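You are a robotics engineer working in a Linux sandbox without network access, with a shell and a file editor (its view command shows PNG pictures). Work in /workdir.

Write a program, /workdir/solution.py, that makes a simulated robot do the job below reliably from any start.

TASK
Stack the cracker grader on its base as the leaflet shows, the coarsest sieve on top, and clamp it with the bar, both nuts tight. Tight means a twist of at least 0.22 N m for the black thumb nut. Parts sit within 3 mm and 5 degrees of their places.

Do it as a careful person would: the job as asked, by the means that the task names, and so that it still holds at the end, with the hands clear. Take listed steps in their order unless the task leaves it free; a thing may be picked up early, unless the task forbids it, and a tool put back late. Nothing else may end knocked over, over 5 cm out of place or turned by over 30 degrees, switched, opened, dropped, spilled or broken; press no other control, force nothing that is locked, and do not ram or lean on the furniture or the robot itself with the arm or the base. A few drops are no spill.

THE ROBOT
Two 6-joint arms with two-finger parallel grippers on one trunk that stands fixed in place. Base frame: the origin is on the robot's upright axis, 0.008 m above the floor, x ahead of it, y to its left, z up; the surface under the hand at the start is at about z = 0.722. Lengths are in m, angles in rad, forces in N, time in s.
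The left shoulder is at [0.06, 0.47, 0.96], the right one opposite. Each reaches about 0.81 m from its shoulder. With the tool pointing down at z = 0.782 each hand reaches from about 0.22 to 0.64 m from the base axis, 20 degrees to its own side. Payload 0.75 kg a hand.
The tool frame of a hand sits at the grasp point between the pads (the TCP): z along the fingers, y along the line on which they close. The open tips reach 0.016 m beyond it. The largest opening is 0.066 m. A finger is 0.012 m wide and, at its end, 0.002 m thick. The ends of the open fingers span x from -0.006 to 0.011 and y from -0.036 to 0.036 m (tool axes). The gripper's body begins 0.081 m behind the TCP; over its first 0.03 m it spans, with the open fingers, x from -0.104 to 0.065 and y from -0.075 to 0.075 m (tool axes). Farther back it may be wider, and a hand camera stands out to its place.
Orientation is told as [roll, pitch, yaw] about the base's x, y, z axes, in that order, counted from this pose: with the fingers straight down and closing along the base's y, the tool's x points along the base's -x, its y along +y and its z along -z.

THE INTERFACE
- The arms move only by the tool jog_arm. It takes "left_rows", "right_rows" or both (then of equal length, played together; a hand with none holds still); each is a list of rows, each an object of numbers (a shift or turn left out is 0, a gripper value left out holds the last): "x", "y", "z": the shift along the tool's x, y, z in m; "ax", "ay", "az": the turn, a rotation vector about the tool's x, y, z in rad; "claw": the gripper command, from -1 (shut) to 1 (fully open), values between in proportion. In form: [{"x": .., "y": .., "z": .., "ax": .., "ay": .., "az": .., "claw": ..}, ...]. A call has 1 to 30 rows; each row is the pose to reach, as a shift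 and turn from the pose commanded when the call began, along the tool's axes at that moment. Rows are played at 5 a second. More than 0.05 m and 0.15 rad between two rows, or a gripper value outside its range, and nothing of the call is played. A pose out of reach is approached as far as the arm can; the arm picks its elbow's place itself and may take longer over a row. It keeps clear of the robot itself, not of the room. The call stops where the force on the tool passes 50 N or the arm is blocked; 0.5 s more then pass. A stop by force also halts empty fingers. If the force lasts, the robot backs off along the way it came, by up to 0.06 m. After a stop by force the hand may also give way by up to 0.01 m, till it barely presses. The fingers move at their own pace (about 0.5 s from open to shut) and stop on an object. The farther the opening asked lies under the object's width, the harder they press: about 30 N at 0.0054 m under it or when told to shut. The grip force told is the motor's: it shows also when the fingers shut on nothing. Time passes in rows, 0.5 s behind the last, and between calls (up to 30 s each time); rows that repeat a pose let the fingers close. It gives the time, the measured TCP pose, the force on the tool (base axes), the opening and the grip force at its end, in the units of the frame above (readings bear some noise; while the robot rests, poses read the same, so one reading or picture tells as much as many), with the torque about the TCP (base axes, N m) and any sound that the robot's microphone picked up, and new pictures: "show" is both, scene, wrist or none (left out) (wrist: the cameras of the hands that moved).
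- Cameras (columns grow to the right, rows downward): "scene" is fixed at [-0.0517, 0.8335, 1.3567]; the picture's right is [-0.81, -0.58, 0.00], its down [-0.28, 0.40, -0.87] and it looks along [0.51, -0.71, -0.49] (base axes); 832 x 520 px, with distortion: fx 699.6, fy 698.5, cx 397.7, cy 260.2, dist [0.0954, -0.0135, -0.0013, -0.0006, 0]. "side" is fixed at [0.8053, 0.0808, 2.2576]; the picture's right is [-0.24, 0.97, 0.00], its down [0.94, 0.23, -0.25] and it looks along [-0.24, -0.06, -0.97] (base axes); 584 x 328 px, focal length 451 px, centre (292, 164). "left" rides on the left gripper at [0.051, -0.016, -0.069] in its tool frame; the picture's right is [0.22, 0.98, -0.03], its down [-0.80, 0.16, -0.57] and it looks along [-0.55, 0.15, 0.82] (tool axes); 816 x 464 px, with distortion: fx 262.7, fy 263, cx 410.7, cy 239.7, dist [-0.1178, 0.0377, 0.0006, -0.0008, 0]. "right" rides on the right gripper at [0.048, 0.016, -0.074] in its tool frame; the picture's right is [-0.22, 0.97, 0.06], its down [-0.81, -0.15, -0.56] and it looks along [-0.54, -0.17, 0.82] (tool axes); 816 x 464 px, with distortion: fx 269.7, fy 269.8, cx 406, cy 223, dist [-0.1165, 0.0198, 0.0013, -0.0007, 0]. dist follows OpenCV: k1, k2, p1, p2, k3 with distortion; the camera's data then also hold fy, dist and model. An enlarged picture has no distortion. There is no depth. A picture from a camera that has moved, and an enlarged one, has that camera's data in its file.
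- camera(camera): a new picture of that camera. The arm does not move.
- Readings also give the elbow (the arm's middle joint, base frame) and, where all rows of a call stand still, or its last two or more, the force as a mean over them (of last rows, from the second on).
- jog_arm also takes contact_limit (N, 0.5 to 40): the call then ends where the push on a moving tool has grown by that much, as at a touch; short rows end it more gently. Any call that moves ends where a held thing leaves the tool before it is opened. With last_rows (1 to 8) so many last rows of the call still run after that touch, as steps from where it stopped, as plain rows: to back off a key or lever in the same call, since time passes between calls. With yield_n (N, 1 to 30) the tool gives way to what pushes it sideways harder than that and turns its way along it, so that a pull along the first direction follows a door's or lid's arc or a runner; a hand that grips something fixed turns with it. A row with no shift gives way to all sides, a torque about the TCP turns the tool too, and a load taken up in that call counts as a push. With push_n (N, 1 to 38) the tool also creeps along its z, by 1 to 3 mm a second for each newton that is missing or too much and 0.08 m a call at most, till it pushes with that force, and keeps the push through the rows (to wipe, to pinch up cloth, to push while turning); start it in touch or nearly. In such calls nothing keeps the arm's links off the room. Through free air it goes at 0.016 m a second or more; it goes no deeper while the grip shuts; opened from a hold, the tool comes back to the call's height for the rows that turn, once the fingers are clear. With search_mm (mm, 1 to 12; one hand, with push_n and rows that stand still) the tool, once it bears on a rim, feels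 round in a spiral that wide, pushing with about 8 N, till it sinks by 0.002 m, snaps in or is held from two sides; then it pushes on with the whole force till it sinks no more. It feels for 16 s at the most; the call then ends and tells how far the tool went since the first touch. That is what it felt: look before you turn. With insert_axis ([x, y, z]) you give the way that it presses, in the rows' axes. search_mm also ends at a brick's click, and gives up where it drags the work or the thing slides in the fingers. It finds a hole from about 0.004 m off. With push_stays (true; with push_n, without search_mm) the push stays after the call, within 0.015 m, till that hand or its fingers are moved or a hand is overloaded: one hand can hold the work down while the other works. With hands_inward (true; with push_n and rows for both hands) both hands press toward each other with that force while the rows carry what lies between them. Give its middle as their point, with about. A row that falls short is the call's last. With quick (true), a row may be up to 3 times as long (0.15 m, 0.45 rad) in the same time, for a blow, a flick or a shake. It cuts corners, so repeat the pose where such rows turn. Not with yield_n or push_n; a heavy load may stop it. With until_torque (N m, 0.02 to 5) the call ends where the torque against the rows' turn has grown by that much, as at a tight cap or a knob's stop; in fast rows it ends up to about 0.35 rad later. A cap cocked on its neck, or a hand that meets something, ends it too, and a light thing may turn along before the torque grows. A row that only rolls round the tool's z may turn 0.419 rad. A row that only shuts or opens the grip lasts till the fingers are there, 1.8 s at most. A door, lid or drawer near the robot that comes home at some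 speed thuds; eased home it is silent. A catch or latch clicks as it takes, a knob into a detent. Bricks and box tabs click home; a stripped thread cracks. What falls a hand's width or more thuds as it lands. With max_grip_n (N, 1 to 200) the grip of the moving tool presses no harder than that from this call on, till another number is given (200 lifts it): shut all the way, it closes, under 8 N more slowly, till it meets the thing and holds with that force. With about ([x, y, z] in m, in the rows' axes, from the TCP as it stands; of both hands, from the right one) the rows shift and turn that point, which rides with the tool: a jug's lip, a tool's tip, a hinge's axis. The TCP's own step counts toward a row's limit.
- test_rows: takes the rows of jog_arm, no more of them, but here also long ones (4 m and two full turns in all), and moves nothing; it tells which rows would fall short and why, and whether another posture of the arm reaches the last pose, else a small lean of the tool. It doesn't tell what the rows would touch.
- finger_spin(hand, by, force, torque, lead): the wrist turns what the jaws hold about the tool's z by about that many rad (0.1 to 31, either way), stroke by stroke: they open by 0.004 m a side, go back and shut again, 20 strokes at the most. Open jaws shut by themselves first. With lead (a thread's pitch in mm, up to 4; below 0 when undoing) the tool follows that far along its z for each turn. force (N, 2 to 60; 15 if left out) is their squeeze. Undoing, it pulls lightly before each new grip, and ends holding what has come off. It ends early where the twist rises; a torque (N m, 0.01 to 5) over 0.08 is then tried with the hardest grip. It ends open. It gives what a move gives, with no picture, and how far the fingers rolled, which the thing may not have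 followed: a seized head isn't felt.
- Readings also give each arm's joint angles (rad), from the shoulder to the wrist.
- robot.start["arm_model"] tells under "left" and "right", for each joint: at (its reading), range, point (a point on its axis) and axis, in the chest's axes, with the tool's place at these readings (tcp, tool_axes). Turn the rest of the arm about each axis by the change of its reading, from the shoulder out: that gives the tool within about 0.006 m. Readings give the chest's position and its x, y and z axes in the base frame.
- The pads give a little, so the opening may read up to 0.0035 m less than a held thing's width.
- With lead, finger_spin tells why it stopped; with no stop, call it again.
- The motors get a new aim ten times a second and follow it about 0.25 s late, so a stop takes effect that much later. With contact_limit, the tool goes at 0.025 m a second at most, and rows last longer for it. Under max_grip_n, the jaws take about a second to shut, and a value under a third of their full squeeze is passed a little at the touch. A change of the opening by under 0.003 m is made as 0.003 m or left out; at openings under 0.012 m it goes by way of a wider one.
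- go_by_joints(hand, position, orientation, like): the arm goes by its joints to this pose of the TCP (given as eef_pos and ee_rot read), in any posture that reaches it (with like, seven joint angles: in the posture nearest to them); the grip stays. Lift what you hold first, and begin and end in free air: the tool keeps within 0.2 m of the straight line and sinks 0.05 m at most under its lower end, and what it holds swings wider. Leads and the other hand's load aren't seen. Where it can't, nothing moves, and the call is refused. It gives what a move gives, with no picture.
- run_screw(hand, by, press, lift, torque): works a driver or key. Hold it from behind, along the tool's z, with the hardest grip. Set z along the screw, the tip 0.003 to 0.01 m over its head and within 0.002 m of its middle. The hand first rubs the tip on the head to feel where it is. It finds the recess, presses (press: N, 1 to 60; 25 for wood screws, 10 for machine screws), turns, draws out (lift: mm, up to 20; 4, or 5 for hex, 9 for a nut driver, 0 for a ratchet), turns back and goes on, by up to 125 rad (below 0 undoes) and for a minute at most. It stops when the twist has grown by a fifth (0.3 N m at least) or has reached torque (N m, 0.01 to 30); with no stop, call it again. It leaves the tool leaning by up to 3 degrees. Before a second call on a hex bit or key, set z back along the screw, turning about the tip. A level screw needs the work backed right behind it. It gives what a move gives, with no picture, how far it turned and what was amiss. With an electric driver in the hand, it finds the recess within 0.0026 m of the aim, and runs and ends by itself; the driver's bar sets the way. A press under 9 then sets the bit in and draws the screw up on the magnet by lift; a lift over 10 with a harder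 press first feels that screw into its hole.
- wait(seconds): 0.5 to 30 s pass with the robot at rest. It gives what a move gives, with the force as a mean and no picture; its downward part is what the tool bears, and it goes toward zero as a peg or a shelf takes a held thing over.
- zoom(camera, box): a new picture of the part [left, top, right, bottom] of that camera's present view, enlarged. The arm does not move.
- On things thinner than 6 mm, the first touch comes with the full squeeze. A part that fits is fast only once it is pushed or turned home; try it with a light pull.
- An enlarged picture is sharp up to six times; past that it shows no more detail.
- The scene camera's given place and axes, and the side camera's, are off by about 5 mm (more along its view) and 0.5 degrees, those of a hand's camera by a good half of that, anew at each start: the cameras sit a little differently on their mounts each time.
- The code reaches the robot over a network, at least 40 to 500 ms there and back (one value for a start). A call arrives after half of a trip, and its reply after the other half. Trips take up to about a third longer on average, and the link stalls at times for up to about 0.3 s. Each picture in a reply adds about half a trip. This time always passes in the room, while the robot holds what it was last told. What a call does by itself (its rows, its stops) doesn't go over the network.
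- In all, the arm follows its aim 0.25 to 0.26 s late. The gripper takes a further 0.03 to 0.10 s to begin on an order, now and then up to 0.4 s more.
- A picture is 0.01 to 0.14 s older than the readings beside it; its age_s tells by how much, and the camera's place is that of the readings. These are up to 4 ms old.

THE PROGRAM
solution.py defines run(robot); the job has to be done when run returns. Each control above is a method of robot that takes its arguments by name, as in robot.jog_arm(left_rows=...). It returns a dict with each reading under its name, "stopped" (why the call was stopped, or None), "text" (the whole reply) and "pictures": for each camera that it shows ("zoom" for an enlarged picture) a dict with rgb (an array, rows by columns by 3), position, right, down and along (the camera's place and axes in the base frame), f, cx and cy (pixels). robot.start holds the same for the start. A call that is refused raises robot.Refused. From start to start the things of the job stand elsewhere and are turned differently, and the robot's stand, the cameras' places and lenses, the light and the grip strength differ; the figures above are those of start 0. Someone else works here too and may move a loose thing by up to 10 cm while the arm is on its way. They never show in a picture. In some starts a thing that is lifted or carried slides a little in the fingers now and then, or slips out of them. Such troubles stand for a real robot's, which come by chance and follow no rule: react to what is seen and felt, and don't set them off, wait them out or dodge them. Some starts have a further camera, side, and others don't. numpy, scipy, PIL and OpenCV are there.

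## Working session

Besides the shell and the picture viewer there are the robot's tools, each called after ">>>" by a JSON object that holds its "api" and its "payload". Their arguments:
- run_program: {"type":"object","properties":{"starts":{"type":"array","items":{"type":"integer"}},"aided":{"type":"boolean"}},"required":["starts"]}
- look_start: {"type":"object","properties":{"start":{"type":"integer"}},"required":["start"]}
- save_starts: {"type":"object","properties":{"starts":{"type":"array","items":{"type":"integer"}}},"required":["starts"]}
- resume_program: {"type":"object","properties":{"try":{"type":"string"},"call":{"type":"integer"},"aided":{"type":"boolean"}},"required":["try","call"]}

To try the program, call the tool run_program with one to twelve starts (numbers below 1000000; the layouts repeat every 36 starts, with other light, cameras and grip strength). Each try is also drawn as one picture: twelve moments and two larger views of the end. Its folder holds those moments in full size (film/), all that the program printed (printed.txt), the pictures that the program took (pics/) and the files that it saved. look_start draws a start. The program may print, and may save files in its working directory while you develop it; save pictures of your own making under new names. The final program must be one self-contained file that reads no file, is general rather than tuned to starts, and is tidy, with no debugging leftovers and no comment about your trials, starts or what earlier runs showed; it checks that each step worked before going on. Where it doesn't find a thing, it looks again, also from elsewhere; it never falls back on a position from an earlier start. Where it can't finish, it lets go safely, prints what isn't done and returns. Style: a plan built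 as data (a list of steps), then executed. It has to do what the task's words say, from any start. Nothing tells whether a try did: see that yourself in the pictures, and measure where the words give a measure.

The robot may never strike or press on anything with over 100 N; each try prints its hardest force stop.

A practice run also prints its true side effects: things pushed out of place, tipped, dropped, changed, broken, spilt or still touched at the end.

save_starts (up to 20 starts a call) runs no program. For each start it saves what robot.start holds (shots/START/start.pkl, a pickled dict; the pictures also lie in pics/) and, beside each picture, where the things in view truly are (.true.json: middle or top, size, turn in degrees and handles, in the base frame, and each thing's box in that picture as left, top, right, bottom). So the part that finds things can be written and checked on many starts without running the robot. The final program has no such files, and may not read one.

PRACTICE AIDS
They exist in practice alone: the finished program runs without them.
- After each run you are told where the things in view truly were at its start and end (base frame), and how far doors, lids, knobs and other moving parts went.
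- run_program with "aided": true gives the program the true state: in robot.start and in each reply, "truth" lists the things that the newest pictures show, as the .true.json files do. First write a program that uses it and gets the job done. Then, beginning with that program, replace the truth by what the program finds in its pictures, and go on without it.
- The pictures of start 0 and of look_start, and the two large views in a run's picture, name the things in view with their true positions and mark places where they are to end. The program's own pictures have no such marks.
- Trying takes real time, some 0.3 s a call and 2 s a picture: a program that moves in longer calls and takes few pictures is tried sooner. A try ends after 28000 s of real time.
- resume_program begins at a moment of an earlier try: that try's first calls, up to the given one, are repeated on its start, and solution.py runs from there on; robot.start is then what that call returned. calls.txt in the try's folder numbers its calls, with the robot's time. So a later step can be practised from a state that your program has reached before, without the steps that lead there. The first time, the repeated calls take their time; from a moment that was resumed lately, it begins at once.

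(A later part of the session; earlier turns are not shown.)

```bash
cd /workdir && ls && wc -l src/* && cat src/k_job.py
```

```text
__pycache__
cache
dev
pics
runs
shots
solution.py
src
start0
   97 src/a_geometry.py
  202 src/b_arm.py
  200 src/c_view.py
  163 src/d_shapes.py
  141 src/e_fit.py
  142 src/f_room.py
   58 src/g_grip.py
   85 src/h_find.py
   47 src/i_leaflet.py
   82 src/j_wrench.py
  502 src/k_job.py
   45 src/l_plan.py
 1764 total
# ---------------------------------------------------------------- the job

# A part's place on the base (mm): along the line of the posts, its foot's height, and how far above that it first touches.
Seat = namedtuple("Seat", "x z entry")
LAYER_SEATS = [Seat(0, 45.6 + 28.05 * layer, 7) for layer in range(5)]
BAR_SEAT = Seat(0, 184, 22)

TABLE_HEIGHTS = np.arange(0.7, 0.765, 0.008)
TABLE_MIDDLE, TABLE_HALF = (0.5, 0.05), (0.32, 0.75)
LOOSE_DOUBT = doubt_of(3 * MM, 4 * MM, 0.05, 0.03)


class Job:
    """What is known of the grader, and the steps that put it together. A step raises Trouble where it
    did not work, and may then be taken again."""

    def __init__(self, robot):
        self.arms = [Arm(robot, name) for name in ("left", "right")]
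        self.room = Room(self.arms, TABLE_HEIGHTS[-1])
        self.things = self.room.things
        self.base = Thing("base", BASE)
        self.layers = [Thing("pan", PAN), Thing("fine sieve", SIEVE, colour="blue"),
                       Thing("medium sieve", SIEVE, colour="yellow"), Thing("coarse sieve", SIEVE, colour="red"),
                       Thing("lid", LID, colour="black")]
        self.bar = Thing("bar", BAR)
        self.nuts = [Thing("nut", NUT, colour="black") for _ in range(2)]
        self.nut_for, self.taken_from, self.astray, self.tried = {}, {}, set(), set()
        self.survey, self.surveys, self.spots, self.sheets, self.ground = [], 0, None, [], []

    # ---- looking

    def look_around(self):
        """Pictures of the whole table, from other postures each time."""
        random, views = np.random.default_rng(self.surveys), []
        for arm in self.arms:
            self.room.rest(arm)
        for arm in self.arms:
            for posture in SURVEY + bool(self.surveys) * random.uniform(-1, 1, SURVEY.shape) * [0.1, 0, 0, 0.15, 0.1, 0.3]:
                arm.follow([on_side(arm, posture)], 1.3)
                views.append(self.room.photo(arm))
            arm.follow([on_side(arm, REST)], 1.3)
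        self.surveys += 1
        return views

    def nearest_arm(self, place):
        return min(self.arms, key=lambda arm: norm(arm.shoulder - place))

    def calibrate(self):
        for arm in self.arms:
            arm.aim_anew()
            arm.follow([arm.q + [0, -0.15, 0, 0, 0.1, 0], on_side(arm, REST)])
        self.survey += self.look_around()
        self.spots, doubt = calibrate(self.arms, self.survey)
        LOG('calibrated',len(self.spots),round(doubt*1000,2))#DBG
        if doubt > 1.3 * MM:
            raise Trouble("the pictures do not tell where the hands are")

    def search_for_base(self, views):
        """Find the base's ring, or the topmost part on it, anywhere on the table; then the line of its posts."""
        stacked = [part for part in [*self.layers, self.bar] if part.carrier is self.base]
        if stacked:
            top, above = copy.copy(stacked[-1]), stacked[-1].own
            top.ride_on(None)
            found = find(top, doubt_of(3 * MM, MM, turn=0.03), views, [], TABLE_MIDDLE, TABLE_HALF, [top.place[2]])
        else:
            top, above = Thing("ring", RING, scale=self.base.scale, colour="black"), np.eye(4)
            found = find(top, doubt_of(2 * MM, 4 * MM, size=0.04), views, [], TABLE_MIDDLE, TABLE_HALF, TABLE_HEIGHTS)
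        if not found:
            return False
        options = []
        for yaw in np.arange(0, 180, 15) * DEG if top.shape.round else (0, np.pi):
            self.base.pose, self.base.scale = top.pose @ frame(about(Z, yaw)) @ inv(above), top.scale
            options.append((search(self.base, doubt_of(tilt=0.005, turn=0.08), views, self.things), self.base.pose))
        self.base.pose = max(options, key=lambda option: option[0])[1]
        return recognise(self.base, doubt_of(2 * MM, 2 * MM, 0.01, 0.02, 0 if stacked else 0.02), views, self.things)

    def find_base(self):
        if not self.search_for_base(self.survey):
            self.survey = self.look_around()
            raise Trouble("the base is not to be seen")
        self.room.table = self.base.place[2]
        self.sheets = standing_sheets(self.spots, self.room.table)
        self.room.obstacles += self.sheets
        self.things.append(self.base)
        self.ground += list(self.base.at(grid((-90, 90), (-65, 65), [0])))

    def search_for(self, part, views, middle, half, heights=(MM, BOARD + MM)):
        """Find a loose part; it is taken to lie level unless it clearly rests on an edge."""
        if not find(part, LOOSE_DOUBT, views, self.things, middle, half, self.room.table + np.array(heights)):
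            return False
        turn = part.pose[:3, :3]
        if not part.shape.round:
            along = unit(turn[:, 0] * [1, 1, abs(turn[2, 0]) > 1.5 * DEG])
            turn = np.c_[along, unit(np.cross(Z, along)), unit(np.cross(along, np.cross(Z, along)))]
        elif tilt_of(part.pose) * part.radius < 4.5 * MM:
            turn = np.eye(3)
        part.pose = frame(turn, part.at(Z * part.shape.face / MM)) @ frame(shift=-Z * part.shape.face * part.scale)
        LOG('found',part.name,part.place*1000,round(tilt_of(part.pose)/DEG,1),TRUE(part))#DBG
        return True

    def find_parts(self):
        for part in [*self.layers[::-1], self.bar, *self.nuts]:
            if part not in self.things:
                part.scale = self.base.scale
                if not self.search_for(part, self.survey, TABLE_MIDDLE, TABLE_HALF):
                    self.survey = self.look_around()
                    raise Trouble(f"the {part.name} is not to be seen")
                self.things.append(part)
                self.ground.append(part.place)

    def read_leaflet(self):
        for distance, elevation in ((0.4, 0.7), (0.3, 1.0), (0.5, 0.45)):
            for sheet in sorted(self.sheets, key=lambda sheet: norm(sheet.place - self.base.place)):
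                points = sheet.at(grid((-200, -100, 0, 100, 200), (-130, -50, 30, 110), [5]))
                arm = self.nearest_arm(sheet.place)
                self.room.travel(arm, self.room.vantage(arm, points, distance, elevation, facing=sheet.pose[:3, 2]))
                upper = upper_colour(sheet, self.room.photo(arm, points), self.things)
                if upper:
                    self.layers[1:3] = sorted(self.layers[1:3], key=lambda sieve: sieve.colour == upper)
                    return
        self.survey += self.look_around()
        self.sheets = standing_sheets(calibrate(self.arms, self.survey)[0], self.room.table)
        self.room.obstacles[1:] = self.sheets
        raise Trouble("the leaflet does not show the sieves' order")

    def seat_pose(self, seat, like=None):
        """The pose of a part on a seat, turned about the base's axis as the pose `like` is."""
        yaw = 0 if like is None else yaw_of(inv(self.base.pose) @ like)
        if seat == BAR_SEAT:
            yaw = np.pi * np.round(yaw / np.pi)
        return frame(self.base.pose[:3, :3] @ about(Z, yaw), self.base.at([seat.x, 0, seat.z]))

    def measure_base(self, size=0.0):
        """Look at the base closely, from three sides, and give the pictures; where it is gone, look for it."""
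        for _ in range(2):
            free = [arm for arm in self.arms if not arm.held]
            views = self.room.look([free[0], free[-1], free[0]], self.base.outline, 0.28, 0.5, self.base)
            for aside, turn in ((2 * MM, 0.02), (8 * MM, 0.1)):
                if recognise(self.base, doubt_of(aside, MM, 0.006, turn, size), views, self.things, least=0.65):
                    for thing in self.things:
                        thing.scale = self.base.scale
                    self.astray.discard(self.base)
                    LOG('base',self.base.place*1000,self.base.pose[:2,2]/DEG,round(yaw_of(self.base.pose)/DEG,1),round(self.base.scale,4),TRUE(self.base),STACK(self))#DBG
                    return views
            self.put_back()
            if not self.search_for_base(self.look_around()):
                break
        raise Trouble("the base is not to be seen")

    def find_again(self, part):
        """Look for a part where it was, then around there, then all over the table."""
        arm = self.nearest_arm(part.place)
        for hand in self.arms:
            self.room.rest(hand)
        arm.open_to(WIDEST)
        around = np.r_[part.place[:2], self.room.table] + grid((-0.15, 0, 0.15), (-0.15, 0, 0.15), [0.02])
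        views = self.room.look([arm] * 3, np.vstack([around, part.place]), 0.3, 1.1, part)
        raised_up = part.place[2] > self.room.table + 0.03
        anywhere = np.arange(0.02, self.base.height, 0.012)
        if not (raised_up and recognise(part, LOOSE_DOUBT, views, self.things) or self.search_for(part, views, part.place, 0.16)):
            views += self.look_around()
            if not (self.search_for(part, views, TABLE_MIDDLE, TABLE_HALF) or self.search_for(part, views, part.place, 0.25, anywhere)):
                raise Trouble(f"the {part.name} is not to be seen")
        self.astray.discard(part)

    def gauge(self, arm, part, seat, looks):
        """Compare a part with its seat in the arm's picture, and in the other hand's from `looks` new places
        (with none, from where it is)."""
        other, small = self.room.other(arm), part.shape is NUT
        points = np.vstack([part.outline, raised(part.pose, -0.04)[:3, 3]])
        if not small:
            points = np.vstack([points, self.base.outline[self.base.local(self.base.outline)[:, 2] > (seat.z - 60) * MM]])
        views = self.room.look([other] * looks, points, *((0.16, 0.2) if small else (0.22, 0.5)), part)
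        views = (views or [self.room.photo(other, points)]) + [self.room.photo(arm, points if small else None)]
        return self.compare(part, seat, views)

    def compare(self, part, seat, views):
        """Fit a part and the base to the same pictures; gives how far the part is from its seat: aside, above and in tilt."""
        base_doubt, undo = doubt_of(MM, 0.4 * MM, 0.001, 0.005), remember(self.things)
        before=[self.base.pose]#DBG
        for doubt in (doubt_of(1.5 * MM, 1.5 * MM, 0.025, 0.015), doubt_of(5 * MM, 5 * MM, 0.12, 0.04)):
            search(self.base, 1.5 * base_doubt, views, self.things)
            search(part, doubt, views, self.things)
            match = refine({self.base: base_doubt, part: doubt}, views, self.things, 2 * VIEW_DOUBT)
            miss = step_to(self.seat_pose(seat, part.pose), part.pose)
            LOG('gauge',part.name,'%.2f'%match,'base',step_to(before[0],self.base.pose)[[0,1,2,5]]*1000,'miss',miss[:5+(not part.shape.round)]*1000,MISS(part,self.base,seat))#DBG
            if match > 0.5:
                return norm(miss[:2]), miss[2], norm(miss[3:])
            undo()
        self.astray.add(self.base)
        raise Trouble(f"the {part.name} and the base are not seen where they should be")

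    # ---- taking and putting

    def reach_for(self, arm, part, grip):
        """Bring the open fingers around a part, looking at it on the way."""
        arm.open_to(HANDLES[part.shape].opening * MM)
        self.room.travel(arm, arm.ik(raised(part.pose @ grip, HOVER)))
        for height, doubt in ((0.6 * HOVER, doubt_of(2.5 * MM, 1.5 * MM, 0, 0.02)), (0, doubt_of(MM, 0.7 * MM, 0, 0.01))):
            view = self.room.photo(arm, part.at(grid((-25, 25), (-25, 25), [5])) if part.shape is NUT else None)
            if not recognise(part.carrier or part, doubt, [view], self.things, by_colour=height > 0):
                self.astray.add(part.carrier or part)
                raise Trouble(f"the {part.name} is not where it was")
            if height:
                arm.glide(raised(part.pose @ grip, height))
                arm.settle(raised(part.pose @ grip, height), 2 * MM, 4)
                arm.glide(part.pose @ grip)
        miss = arm.settle(part.pose @ grip, MM, 6)
        LOG('around',part.name,step_to(part.pose@grip,arm.pose)*1000)#DBG
        if miss > 3 * MM:
            self.astray.add(part)
            raise Trouble(f"the fingers do not get around the {part.name}")

    def take(self, part, move):
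        arm, part.pose = move.arm, move.start
        LOG('take',part.name,arm.name,'effort %.2f'%move.effort,'lean',round(180-tilt_of(move.grip)/DEG))#DBG
        self.reach_for(arm, part, move.grip)
        if part.place[2] < self.room.table + 0.03:
            self.taken_from[part] = part.pose
        self.astray.add(part)
        arm.open_to(0)
        LOG('shut',round(arm.opening*1000,1))#DBG
        if not has_in_fingers(arm, part):
            raise Trouble(f"the fingers missed the {part.name}")
        arm.hold(part)
        arm.glide(raised(arm.pose, 0.03))
        self.check_hold(arm)

    def check_hold(self, arm):
        """See that the part is still in the fingers, and how it lies in them."""
        part = arm.held
        if not has_in_fingers(arm, part):
            raise Trouble(f"the {part.name} slipped out of the fingers")
        view = self.room.photo(arm, part.outline if part.shape is NUT else None)
        for doubt in (doubt_of(2.5 * MM, 1.5 * MM, 0.005, 0.02), doubt_of(5 * MM, 5 * MM, 0.1, 0.05)):
            if recognise(part, doubt, [view], self.things, by_colour=False):
                return

    def let_go(self, arm, part):
        arm.ease()
        if arm.held:
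            arm.hold(None)
        arm.open_to((HANDLES[part.shape].width * part.scale + 13) * MM)
        arm.glide(raised(arm.pose, 0.03))

    def set_down(self, arm, place):
        """Lower the held part onto the table or a board, whichever it meets."""
        part = arm.held
        self.room.travel(arm, arm.ik(raised(place, 0.03) @ inv(part.own)))
        self.check_hold(arm)
        arm.settle(raised(place, 0.022), 2 * MM, 4)
        for height in np.arange(0.006, -0.02, -0.005):
            arm.glide(raised(place, height) @ inv(part.own), learn=False)
            LOG('lower',round(height*1000),step_to(place,part.pose)*1000)#DBG
            if part.place[2] > place[2, 3] + height + 4 * MM:
                break
        self.let_go(arm, part)
        part.pose = frame(about(Z, yaw_of(part.pose)), part.place)
        LOG('set down',part.place*1000,TRUE(part))#DBG
        views = [self.room.photo(arm)] + self.room.look([arm], part.at(grid((-30, 30), (-30, 30), [0])) if part.shape is NUT
                                                        else part.outline, 0.22, 0.8, part)
        if self.search_for(part, views, part.place, 0.03, [part.place[2] - self.room.table]):
            self.astray.discard(part)

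    def put_back(self):
        for arm in self.arms:
            if arm.held:
                part, place = arm.held, self.taken_from[arm.held]
                place = frame(about(Z, yaw_of(place)), place[:3, 3])
                self.set_down(arm, alike(part, place)[efforts(self.room, arm, part, place, grips=inv(part.own)[None]).argmin()])

    def free_places(self, part):
        """Places between the arms where the table is free and the pictures show no edge, each with a cost."""
        middle = np.array([0.42, 0, self.room.table + BOARD / 2])
        cells = level_cells(middle, 0.4) + Z * middle[2]
        views = self.room.look(self.arms, middle + grid((-0.15, 0, 0.15), (-0.25, 0, 0.25), [0]), 0.4, 1.2)
        edges, shown = chart(views, cells, self.things)
        rough = np.where(shown, ndimage.gaussian_filter(abs(edges), 1), 0.55)
        hull = cv2.convexHull(np.array(self.ground, np.float32)[:, :2].copy())
        sole = grid(*[np.arange(-0.12, 0.12, 4 * MM)] * 2, [6 * MM])
        sole = sole[(norm(sole) - part.radius if part.shape.round else part.shape.distance(sole / part.scale)) < 8 * MM]
        places = []
        for x, y, yaw in grid(np.arange(-0.2, 0.2, 0.015), np.arange(-0.24, 0.25, 0.015),
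                              [0] if part.shape.round else np.arange(0, 180, 20) * DEG):
            place = frame(about(Z, yaw), middle + [x, y, 0])
            points = carry(place, sole)
            roughness = rough[tuple(np.round((points - cells[0, 0])[:, :2] / CELL).astype(int).T)].max()
            outside = -cv2.pointPolygonTest(hull, tuple(place[:2, 3]), True)
            if outside < (roughness < 0.4) * np.ptp(sole[:, 1]) / 2:
                gap = min(thing.distance(points).min() for thing in self.things if thing is not part)
                far = sum(max(norm(place[:2, 3] - arm.shoulder[:2]) - 0.52, 0) ** 2 for arm in self.arms)
                if gap > 2 * MM:
                    cost = (8 if part.shape is NUT else 2) * roughness ** 2 + 0.5 * max(1 - gap / 0.015, 0)
                    places.append((cost + 50 * far + max(1 - gap / 0.05, 0), cost, place))
        chosen = []
        for _, cost, place in sorted(places, key=lambda option: option[0]):
            if len(chosen) < (30 if part.shape.round else 150) and all(
                    norm(place[:3, 3] - other[:3, 3]) > 0.025 or place[0, 0] != other[0, 0] for _, other in chosen):
                chosen.append((cost, place))
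        im=cv2.cvtColor((rough*400).clip(0,255).astype(np.uint8),8); [cv2.circle(im,tuple(((p[1::-1,3]-cells[0,0,1::-1])/CELL).astype(int).tolist()),2,(0,255-min(255,int(c*200)),255),-1) for c,p in chosen]; cv2.imwrite(f'rough{self.arms[0].robot.n}.png',im[::-1,::-1])#DBG
        return chosen

    def moves_to(self, part, seat):
        """For each arm: the efforts of its grips at a seat."""
        goal, found = self.seat_pose(seat), {}
        for arm in self.arms:
            found[arm] = efforts(self.room, arm, part, goal, seat.entry * MM + 0.02)
            if part.shape is NUT:
                sweep = sweeps(self.room, arm, part, goal, grips_on(part))
                found[arm] += np.where(sweep > 3.5 * NOTCH, 0.4 / np.clip(sweep, NOTCH, 3), np.inf)
        return goal, found

    def fetch(self, part, seat):
        """Take a part with an arm that reaches its seat; where none does, the other arm passes it on over the table."""
        for passed in (False, True):
            if part in self.astray:
                self.find_again(part)
            goal, puts = self.moves_to(part, seat)
            takes = {arm: efforts(self.room, arm, part, part.pose) for arm in self.arms}
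            move = min((best_move(arm, part, part.pose, takes[arm], goal, puts[arm]) for arm in self.arms), key=effort_of)
            least, relay = move.effort, None
            if least > 2.3 and not passed:
                for cost, place in self.free_places(part):
                    there = {arm: efforts(self.room, arm, part, place) for arm in self.arms}
                    for giver, taker in (self.arms, self.arms[::-1]):
                        first = best_move(giver, part, part.pose, takes[giver], place, there[giver])
                        total = cost + first.effort + best_move(taker, part, place, there[taker], goal, puts[taker]).effort
                        if total < least:
                            least, relay = total, first
                LOG('relay? direct %.2f best %.2f'%(move.effort,least),relay and relay.goal[:3,3])#DBG
            if np.isinf(least):
                self.astray.add(part)
                raise Trouble(f"no hand can bring the {part.name} to its place")
            self.take(part, relay or move)
            if not relay:
                return
            self.set_down(relay.arm, relay.goal)

    def lower_onto(self, part, seat):
        """Bring a part onto its seat and keep hold of it; gives the arm."""
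        if self.base in self.astray:
            self.measure_base()
        if not any(arm.held for arm in self.arms):
            self.fetch(part, seat)
        arm, = [arm for arm in self.arms if arm.held]
        entry, on_stud = seat.entry * part.scale * MM, part not in self.layers
        grips = inv(part.own)[None]
        effort = efforts(self.room, arm, part, self.seat_pose(seat), entry + 0.015, grips)[0]
        if part.shape is NUT:
            effort += 0.4 / np.clip(sweeps(self.room, arm, part, self.seat_pose(seat), grips)[0], 0.01, 3)
        if np.isinf(effort.min()):
            self.put_back()
            raise Trouble(f"the {part.name} lies badly in the fingers")
        turned = alike(part, self.seat_pose(seat))[effort.argmin()]

        def above(height):
            return raised(self.seat_pose(seat, turned), height)

        self.room.travel(arm, arm.ik(above(entry + 0.015) @ inv(part.own)))
        self.check_hold(arm)
        for _ in range(3):
            arm.glide(above(entry + 9 * MM) @ inv(part.own))
            self.gauge(arm, part, seat, 1 + on_stud)
            below = [layer for layer in self.layers if layer.carrier is self.base and not on_stud]
            off_centre = (below[-1].place - self.base.at(Z * (seat.z - 28))) * [0.6, 0.6, 0] if below else np.zeros(3)
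            feel_down(arm, frame(shift=off_centre) @ above(0), entry)
            aside, height, tilt = self.gauge(arm, part, seat, 0)
            if aside < (1.3 if part.shape is NUT else 4) * MM and height < (1 if part.shape is NUT else 3) * MM:
                if not on_stud:
                    arm.settle(above(0.5 * MM), 0.9 * MM, 4)
                return arm
            arm.glide(raised(arm.pose, entry + 0.013 - height))
        self.put_back()
        raise Trouble(f"the {part.name} does not go onto its place")

    def sits(self, part, seat):
        """Whether a part lies on its seat; a little more leeway is given once it has been set right."""
        miss = step_to(self.seat_pose(seat, part.pose), part.pose)
        return norm(miss[:2]) < (2.8 if part in self.tried else 2) * MM and abs(miss[2]) < 2 * MM and norm(miss[3:]) < 2.5 * DEG

    def fit(self, part, seat):
        if part in self.astray and not part.carrier:
            self.find_again(part)
        if part.carrier or not self.sits(part, seat):
            again = norm(part.place - self.seat_pose(seat)[:3, 3]) < 5 * MM
            arm = self.lower_onto(part, seat)
            self.let_go(arm, part)
            self.gauge(arm, part, seat, 0)
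            self.astray.discard(part)
            if again:
                self.tried.add(part)
        if not self.sits(part, seat):
            raise Trouble(f"the {part.name} does not sit right")
        part.ride_on(self.base)
        part.own = frame(about(Z, yaw_of(part.own)), [*part.own[:2, 3], seat.z * part.scale * MM])
        LOG('fitted',part.name,TRUE(self.base),STACK(self))#DBG

    def stack(self, layer):
        self.fit(self.layers[layer], LAYER_SEATS[layer])

    def lay_bar(self):
        self.fit(self.bar, BAR_SEAT)

    def put_on_stud(self, nut, x):
        """Note that a nut is on the stud at x, as high as it was seen."""
        nut.ride_on(self.base)
        nut.own = frame(about(Z, yaw_of(nut.own)), [x * nut.scale * MM, 0, nut.own[2, 3]])

    def start_nut(self, x):
        """Set a nut on the stud at x and give it half a turn."""
        seat = Seat(x, NUT_ON_STUD, 1.7)
        spare = [nut for nut in self.nuts if nut.carrier is not self.base]
        nut = self.nut_for.setdefault(x, min(spare, key=lambda nut: norm(nut.place - self.seat_pose(seat)[:3, 3])))
        if nut in self.astray and not nut.carrier:
            self.find_again(nut)
        if nut.carrier or norm((nut.place - self.seat_pose(seat)[:3, 3]) * [1, 1, 0.3]) > 3 * MM:
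            arm = self.lower_onto(nut, seat)
            grip = inv(nut.own)
            arm.hold(None)
            self.put_on_stud(nut, x)
            try:
                wrench = Wrench(self.room, arm, nut, raised(grip, -MM))
                wrench.run_down(wrench.turn_left - np.pi)
            finally:
                nut.ride_on(None)
            self.let_go(arm, nut)
            aside, height, tilt = self.gauge(arm, nut, seat, 0)
            if aside > 2 * MM or tilt > 8 * DEG:
                raise Trouble("the nut has not taken the thread")
        self.put_on_stud(nut, x)
        self.astray.discard(nut)

    def nut_gap(self, x):
        """Look at the base, and see how far the nut at x is above the bar."""
        nut, views = self.nut_for[x], self.measure_base()
        nut.ride_on(None)
        self.astray.add(nut)
        aside, gap, _ = self.compare(nut, Seat(x, NUT_ON_BAR, 0), views)
        if aside > 2 * MM:
            raise Trouble("the nut is not on its stud")
        self.put_on_stud(nut, x)
        self.astray.discard(nut)
        return gap

    def tighten_nut(self, x):
        nut = self.nut_for[x]
        if nut.carrier is not self.base:
            self.start_nut(x)
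        if self.base in self.astray:
            self.nut_gap(x)
        moves = []
        for arm in self.arms:
            take = efforts(self.room, arm, nut, nut.pose) + 3 / (sweeps(self.room, arm, nut, nut.pose, grips_on(nut)) + 0.01)
            moves.append(best_move(arm, nut, nut.pose, take, nut.pose, np.zeros_like(take)))
        _, arm, grip, nut.pose, _ = min(moves, key=effort_of)
        self.room.rest(self.room.other(arm))
        self.astray.add(self.base)
        self.reach_for(arm, nut, grip)
        wrench = Wrench(self.room, arm, nut, grip)
        wrench.run_down(4)
        twist = wrench.tighten()
        self.let_go(arm, nut)
        gap = self.nut_gap(x)
        LOG('tightened %.2f gap %.2f left %.1f'%(twist,gap*1000,wrench.turn_left),TRUE(nut),TRUE(self.base))#DBG
        if twist < TIGHT + 0.06 or gap > 1.2 * MM:
            raise Trouble("the nut is not tight on the bar")

    # ---- after trouble, and at the end

    def recover(self):
        """Note what has left the fingers, and free the hands."""
        for arm in self.arms:
            arm.send([arm.aim])
            if arm.held and not has_in_fingers(arm, arm.held):
                arm.held.pose = frame(shift=[*arm.held.place[:2], self.room.table])
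                arm.hold(None)
            if not arm.held:
                arm.open_to(min(arm.opening + 0.012, WIDEST))
            if self.room.clearance(arm, arm.q, arm.opening, arm.held) < 0.02:
                arm.glide(raised(arm.pose, 0.03))

    def withdraw(self):
        self.put_back()
        for arm in self.arms:
            self.room.travel(arm, on_side(arm, REST))


def feel_down(arm, seat, entry):
    """Lower the held part onto a seat in short steps, each of which also corrects its aim, as far as it goes."""
    part = arm.held
    for height, tries in ((7, 2), (5, 2), (3.5, 3), (2, 5)):
        arm.settle(raised(seat, entry + height * MM), 0.8 * MM, tries)
        LOG('near',height,step_to(raised(seat,entry),part.pose)[:3]*1000)#DBG
    for height in [entry - depth * MM for depth in (0, 2, 4.5, 8, 13, 18) if depth * MM < entry] + [-MM, -1.5 * MM]:
        arm.settle(raised(seat, height), 0.8 * MM, 1)
        LOG('down %.1f'%(height*1000),step_to(seat,part.pose)[:3]*1000)#DBG
        if not 0.3 * MM < part.place[2] - seat[2, 3] < height + 3.5 * MM:
            break


def effort_of(move):
    return move.effort
```

```bash
cd /workdir && cat src/f_room.py src/g_grip.py src/j_wrench.py src/l_plan.py
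```

```text
# ---------------------------------------------------------------- moving about the room

BOARD = 8 * MM


class Room:
    """The arms, the table's height, the grader's parts and the obstacles. Boards may lie anywhere on the table."""

    def __init__(self, arms, table):
        self.arms, self.table, self.things = arms, table, []
        self.obstacles = [Thing("trunk", Shape(boxes=[(200, 620, 0, 845)]), frame(shift=(-0.02, 0, 0)))]

    def other(self, arm):
        return self.arms[arm is self.arms[0]]

    def clearance(self, arm, postures, opening, without=None, load=None, precise=False):
        """How far the arm, and what it holds at `load` (points in the tool's axes), stays from the table and the things.

        In `precise` work a gap counts the more the nearer it is to the fingertips.
        """
        centres, radii = arm.balls(postures, opening)
        if load is not None:
            centres = np.concatenate([centres, carry(arm.fk(postures), load)], -2)
            radii = np.r_[radii, np.full(len(load), 2 * MM)]
        gaps = centres[..., 2] - self.table - np.where(radii > 5 * MM, BOARD, -3 * MM)
        for thing in self.things + self.obstacles:
            if thing is not without:
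                gaps = np.minimum(gaps, thing.distance(centres))
        return ((gaps - radii) * (np.maximum(12 * MM / radii, 1) if precise else 1)).min(-1)

    def apart(self, arm, postures):
        """How far the arm, with what it holds, stays from the other one, less a margin."""
        centres, radii = arm.balls(postures, WIDEST)
        centres, radii = centres[..., ::2, :], radii[::2]
        if arm.held:
            centres = np.concatenate([centres, carry(arm.fk(postures), arm.held.own[None, :3, 3])], -2)
            radii = np.r_[radii, arm.held.radius]
        theirs = zip(*self.other(arm).balls(self.other(arm).q, WIDEST))
        return np.min([(norm(centres - centre) - radii).min(-1) - radius for centre, radius in theirs], 0) - 0.03

    def rest(self, arm):
        if norm(arm.q - on_side(arm, REST)) > 0.2:
            self.go(arm, on_side(arm, REST))

    def travel(self, arm, goal):
        """Go to a posture; the other arm makes way where it has to."""
        if arm.slack(goal) < -0.1:
            raise Trouble(f"the {arm.name} arm cannot reach")
        if not self.other(arm).held and self.apart(arm, np.linspace(arm.q, goal, 12)[3:]).min() < 0.015:
            self.rest(self.other(arm))
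        self.go(arm, goal)

    def go(self, arm, goal):
        """Go to a posture by a short way that keeps well clear of everything, slowly where it is narrow."""
        load = None if arm.held is None else carry(inv(arm.pose), arm.held.outline[::3])

        def gaps(postures):
            return np.minimum(self.clearance(arm, postures, arm.opening, arm.held, load), self.apart(arm, postures))

        ends = np.array([arm.q, goal])
        tools, end_gaps = arm.fk(ends), gaps(ends)

        def risks(postures):
            away = np.array([norm(step_to(tool, arm.fk(postures)) * [1, 1, 1, 0.1, 0.1, 0.1]) for tool in tools])
            least = np.minimum(8 * MM, np.min(end_gaps[:, None] - 1.5 * MM + 0.05 * away, 0))
            gap = gaps(postures)
            return np.where(gap > least, 1 + 8 * np.maximum(1 - gap / 0.035, 0) ** 2, np.inf)

        random = np.random.default_rng(0)
        shifts = np.vstack([np.outer([0.02, 0.045, 0.08, 0.12, 0.17, 0.23], Z), 0.11 * heading(np.arange(16) * np.pi / 8)])
        mixed = ends[0] + random.uniform(-0.1, 1.1, (120, 1)) * (ends[1] - ends[0]) + [0, -0.15, 0.05, 0, 0, 0]
        mixed += random.normal(size=mixed.shape) * [0.2, 0.25, 0.25, 0.1, 0.2, 0.2] * random.uniform(0.2, 1.3, (120, 1))
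        nodes = np.vstack([arm.ik(frame(shift=shifts) @ tool) for tool in tools] + [mixed])
        nodes = np.vstack([ends, nodes[(arm.slack(nodes) > 0) & np.isfinite(risks(nodes))]])
        costs = norm((nodes[:, None] - nodes) * [1, 1, 0.7, 0.4, 0.4, 0.2]) + 0.03

        def stretch(a, b):
            return np.linspace(nodes[a], nodes[b], int(norm((nodes[a] - nodes[b]) * [1, 1, 1, 0.5, 0.5, 0.25]) / 0.02) + 2)[1:]

        checked = set()
        while True:
            lengths, before = dijkstra(costs, indices=0, return_predecessors=True)
            if np.isinf(lengths[1]):
                raise Trouble(f"there is no free way for the {arm.name} arm")
            path = [1]
            while path[0]:
                path.insert(0, before[path[0]])
            legs = list(zip(path, path[1:]))
            if checked.issuperset(legs):
                break
            for leg in set(legs) - checked:
                costs[leg] *= 0.6 * risks(stretch(*leg)).mean()
                checked.add(leg)
        way = np.vstack([stretch(*leg) for leg in legs])
        arm.follow(way, np.clip(ndimage.minimum_filter1d(gaps(way), 5) / 0.035, 0.25, 1.0 if arm.held else 1.3))

    def vantage(self, arm, points, distance, elevation, own=None, unlike=(), facing=np.zeros(3)):
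        """A free posture from which the camera sees the points well, from the side they are `facing`,
        and not along the lines of sight `unlike`."""
        middle = points.mean(0)
        bearing, rise, reach = grid(np.arange(0, 360, 15) * DEG, np.clip(elevation + np.array([-0.2, 0, 0.2, 0.45]), -0.3, 1.5),
                                    distance * np.array([1, 1.3, 1.7, 2.3])).T
        lines = heading(bearing) * np.cos(rise)[:, None] + Z * np.sin(rise)[:, None]
        eyes = middle + reach[:, None] * lines
        postures = arm.ik(looking(arm, eyes[:, None], middle, np.arange(-180, 180, 30) * DEG))
        costs = 0.04 * norm(postures - arm.q) + (abs(rise - elevation) + np.log(reach / distance) - 2 * lines @ facing)[:, None]
        for line in unlike:
            costs += 1.5 * (lines @ unit(line))[:, None] ** 4
        usable = (arm.slack(postures) > 0.05) & (abs(postures[..., 3]) < 1.6)
        usable[usable] = np.minimum(self.clearance(arm, postures[usable], arm.opening), self.apart(arm, postures[usable])) > 0.03
        costs[~usable] = np.inf
        balls = [self.other(arm).balls(self.other(arm).q, self.other(arm).opening)]
        best, choice = np.inf, None
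        for index in np.argsort(costs.min(1)):
            if costs[index].min() >= best:
                break
            cost = costs[index].min() + 2.5 * hidden_by(self.things + self.obstacles, balls, eyes[index], points, own).mean()
            if cost < best:
                best, choice = cost, postures[index, costs[index].argmin()]
        if choice is None:
            raise Trouble(f"the {arm.name} hand has no place to look from")
        return choice

    def look(self, arms, points, distance, elevation, own=None, unlike=()):
        """An enlarged picture of the points by each of the arms, each from another side."""
        views = []
        for arm in arms:
            lines = [view.pose[:3, 3] - points.mean(0) for view in [*unlike, *views]]
            self.travel(arm, self.vantage(arm, points, distance, elevation, own, lines))
            views.append(self.photo(arm, points))
        return views

    def photo(self, arm, points=None):
        """A new picture from the hand's camera, enlarged around `points` if any are given."""
        balls = [self.other(arm).balls(self.other(arm).q, self.other(arm).opening)]
        if points is None:
            return View(arm, arm.robot.camera(camera=arm.name)["pictures"][arm.name], balls)
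        whole = View(arm, arm.robot.start["pictures"][arm.name])
        pixels = whole.lens(carry(inv(arm.pose @ arm.mount), points + 0.012 * unit(points - points.mean(0))))
        low = np.clip(pixels.min(0) - 4, 0, whole.size - 60)
        high = np.clip(pixels.max(0) + 4, low + 40, whole.size)
        return View(arm, arm.robot.zoom(camera=arm.name, box=[int(v) for v in (*low, *high)])["pictures"]["zoom"], balls)
# ---------------------------------------------------------------- choosing grips

# How the fingers take each shape, closing along its y (mm): where, between which heights, how wide
# it is there and how far they open around it.
Handle = namedtuple("Handle", "y low top width opening")
HANDLES = {PAN: Handle(61.2, 17, 35, 3, 28), SIEVE: Handle(61.2, 17, 35, 3, 28), LID: Handle(0, 13, 24, 30, 50),
           BAR: Handle(0, 3, 11, 26, 44), NUT: Handle(0, 3, 12, 29.5, 46)}
LEANS, FLIPS = grid(np.arange(-45, 46, 7.5) * DEG, (0, np.pi)).T
NOTCH = 10 * DEG
HOVER = 0.04

Move = namedtuple("Move", "effort arm grip start goal")


def grips_on(thing):
    """The tool's poses in the thing's frame, for every lean and either way round."""
    handle = HANDLES[thing.shape]
    z = handle.low + 6.5 * abs(np.sin(LEANS))
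    tips = np.c_[(z - handle.top) * np.tan(LEANS), np.full(len(z), handle.y), z] * thing.scale * MM
    return frame(about(Y, LEANS) @ about(Z, FLIPS) @ FINGERS_DOWN, tips) @ frame(shift=-FINGERTIP)


def has_in_fingers(arm, thing):
    width = HANDLES[thing.shape].width * thing.scale * MM
    return max(width - 5 * MM, 0.6 * MM) < arm.opening < width + 6 * MM


def alike(thing, pose):
    """The poses in which a thing looks the same as in this one, turned clockwise by one notch after another."""
    return pose @ frame(about(-Z, np.arange(0, 6.28, NOTCH if thing.shape.round else np.pi)))


def efforts(room, arm, thing, pose, height=HOVER, grips=None):
    """How awkward each grip is at each alike pose, when it is reached from `height` above; inf where it cannot be done."""
    tools = alike(thing, pose) @ (grips_on(thing) if grips is None else grips)[:, None]
    postures = arm.ik(raised(tools, np.linspace(0, height, int(height / 0.025) + 2)[:, None, None]))
    slack = arm.slack(postures).min(0)
    usable = (slack > 0) & (np.ptp(postures, axis=0).max(-1) < 1)
    gaps = np.zeros(slack.shape)
    gaps[usable] = room.clearance(arm, postures[:, usable], HANDLES[thing.shape].opening * MM, thing, precise=True).min(0)
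    effort = 3 * np.maximum(0.5 - slack, 0) ** 2 + 0.15 * abs(postures[0, ..., 3]) + 3 * np.maximum(1 - gaps / 0.02, 0) ** 2
    return np.where(gaps > 3 * MM, effort, np.inf)


def sweeps(room, arm, nut, pose, grips):
    """How far each grip can turn a nut clockwise from each alike pose."""
    postures = arm.ik(alike(nut, pose) @ grips[:, None])
    easy = efforts(room, arm, nut, raised(pose, -4 * MM), 6 * MM, raised(grips, 4 * MM)) < 1.7
    onward = easy & np.roll(easy, -1, 1) & (abs(np.roll(postures, -1, 1) - postures).max(-1) < 0.4)
    return NOTCH * np.cumprod([np.roll(onward, -count, 1) for count in range(28)], 0).sum(0)


def best_move(arm, thing, start, take, goal, put):
    """The easiest grip for taking a thing at `start` and putting it at `goal`, given the efforts at both."""
    total = take.min(1) + put.min(1) + 1.5 * LEANS ** 2
    best = total.argmin()
    return Move(total[best], arm, grips_on(thing)[best], alike(thing, start)[take[best].argmin()],
                alike(thing, goal)[put[best].argmin()])
# ---------------------------------------------------------------- turning a nut

NUT_ON_STUD, NUT_ON_BAR, PITCH = 204.3, 196.0, 1.25
TIGHT, TWIST_AIMED_AT = 0.22, 0.38
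LIGHT_SQUEEZE = 12


class Wrench:
    """A hand around a nut that rides on the base. It turns the nut in strokes about the stud, so it may lean.

    `turn_left` is how far the nut has still to turn to reach the bar, if it has followed every stroke.
    """

    def __init__(self, room, arm, nut, grip):
        self.room, self.arm, self.nut, self.grip = room, arm, nut, grip
        self.turn_left = (nut.own[2, 3] / nut.scale / MM - NUT_ON_BAR) / PITCH * 2 * np.pi
        self.sweep = sweeps(room, arm, nut, nut.pose, grip[None])[0, 0]
        self.loose = (HANDLES[NUT].width * nut.scale + 10) * MM
        self.angle, self.strokes = 0, 0
        LOG('wrench',arm.name,'sweep',round(self.sweep/DEG),'lean',round(180-tilt_of(arm.pose)/DEG),'left %.1f'%self.turn_left)#DBG
        if self.sweep < 1.5 * NOTCH:
            raise Trouble(f"the {arm.name} hand has no room to turn the nut")

    def swing(self, angle, opening, speed):
        """Set the fingers and go round to an angle; gives the torque about the stud that holds the hand back."""
        arm, nut = self.arm, self.nut
        nut.own[2, 3] = (NUT_ON_BAR + max(self.turn_left, 0) / (2 * np.pi) * PITCH) * nut.scale * MM
        angles = np.linspace(self.angle, angle, int(abs(angle - self.angle) / 0.12) + 2)[1:]
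        arm.follow(arm.ik(nut.pose @ frame(about(-Z, angles)) @ self.grip), speed, opening > 0, opening)
        self.angle = angle
        force, torque = (arm.reply[arm.name + key] for key in ("_force", "_torque"))
        LOG('swing %.2f left %.1f open %.1f T %.2f'%(angle,self.turn_left,arm.opening*1000,torque[2] + np.cross(arm.pose[:3, 3] - nut.place, force)[2]),step_to(nut.pose,arm.pose@inv(self.grip))[:3]*1000,TRUE(nut))#DBG
        return torque[2] + np.cross(arm.pose[:3, 3] - nut.place, force)[2]

    def go_back(self):
        """Go back for a new grip, and see now and then whether the base has crept."""
        self.swing(0, self.loose, 1.6)
        self.strokes += 1
        if self.strokes % 6 == 0:
            view = self.room.photo(self.arm, self.nut.at(grid((-25, 25), (-25, 25), [5])))
            if not recognise(self.nut.carrier, doubt_of(2 * MM, turn=0.01), [view], self.room.things):
                raise Trouble("the nut is not where it was")

    def stroke(self, by, speed, squeeze=FULL_SQUEEZE):
        """Turn the nut by that much at the most; gives the torque at the end."""
        if self.angle > self.sweep - 0.12:
            self.go_back()
        by = min(by, self.sweep - self.angle)
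        self.turn_left -= by
        self.arm.squeeze = squeeze
        try:
            torque = self.swing(self.angle + by, 0, speed)
        finally:
            self.arm.squeeze = FULL_SQUEEZE
        if not has_in_fingers(self.arm, self.nut):
            raise Trouble("the fingers have lost the nut")
        return torque

    def run_down(self, until_left):
        """Turn in long strokes, so lightly that the fingers would slip before the base follows, while the nut runs freely."""
        torques = []
        while self.turn_left > until_left + 0.1:
            torques.append(self.stroke(self.turn_left - until_left, 1.3, LIGHT_SQUEEZE))
            if torques[-1] > np.median(torques) + 0.15 and torques[-1] > self.idle_torque() + 0.2:
                break

    def idle_torque(self):
        """What the end of the last stroke takes with open fingers."""
        angle = self.angle
        self.swing(max(angle - 0.25, 0), self.loose, 1)
        return self.swing(angle, self.loose, 1)

    def tighten(self):
        """Turn on in short strokes until the nut is tight, but no more, as the base would follow; gives the twist."""
        torques, twists = [], []
        while self.turn_left > -12 and len(twists) < 4 and max(twists, default=0) < TWIST_AIMED_AT:
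            torques.append(self.stroke(0.12 + 0.3 * (TWIST_AIMED_AT - max(twists, default=0)), 1))
            if twists or len(torques) < 2 or torques[-1] > np.median(torques) + 0.13:
                twist = torques[-1] - self.idle_torque()
                LOG('twist %.2f'%twist)#DBG
                twists = twists + [twist] if twist > 0.18 else []
        return max(twists, default=0)
# ---------------------------------------------------------------- the plan

Step = namedtuple("Step", "words action arguments", defaults=[()])
PLAN = [
    Step("calibrate the arms", Job.calibrate),
    Step("find the base", Job.find_base),
    Step("find the parts", Job.find_parts),
    Step("read the sieves' order from the leaflet", Job.read_leaflet),
    Step("measure the base", Job.measure_base, [0.015]),
    Step("set the pan on the base", Job.stack, [0]),
    Step("set the first sieve on the pan", Job.stack, [1]),
    Step("set the second sieve on the first", Job.stack, [2]),
    Step("set the coarse sieve on top", Job.stack, [3]),
    Step("put the lid on", Job.stack, [4]),
    Step("lay the bar over the studs", Job.lay_bar),
    Step("start the first nut", Job.start_nut, [POST]),
    Step("tighten the first nut", Job.tighten_nut, [POST]),
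    Step("start the second nut", Job.start_nut, [-POST]),
    Step("tighten the second nut", Job.tighten_nut, [-POST]),
]
WITHDRAWAL = Step("take the hands away", Job.withdraw)
ATTEMPTS = 5


def carry_out(step, job, robot):
    """Take a step, again after trouble; whether it worked."""
    for attempt in range(ATTEMPTS):
        try:
            step.action(job, *step.arguments)
            return True
        except (Trouble, robot.Refused) as trouble:
            print(f"Trouble at '{step.words}': {trouble}")
            _tb.print_exc(-3,file=_sys.stdout) if 'reach' in str(trouble) or 'way' in str(trouble) else 0#DBG
            with contextlib.suppress(Trouble, robot.Refused):
                job.recover()
    return False


def run(robot):
    job, left = Job(robot), list(PLAN)
    while left and carry_out(left[0], job, robot):
        left.pop(0)
    if not carry_out(WITHDRAWAL, job, robot):
        left.append(WITHDRAWAL)
    print("Not done: " + "; ".join(step.words for step in left) if left else "The grader is stacked and clamped.")
```

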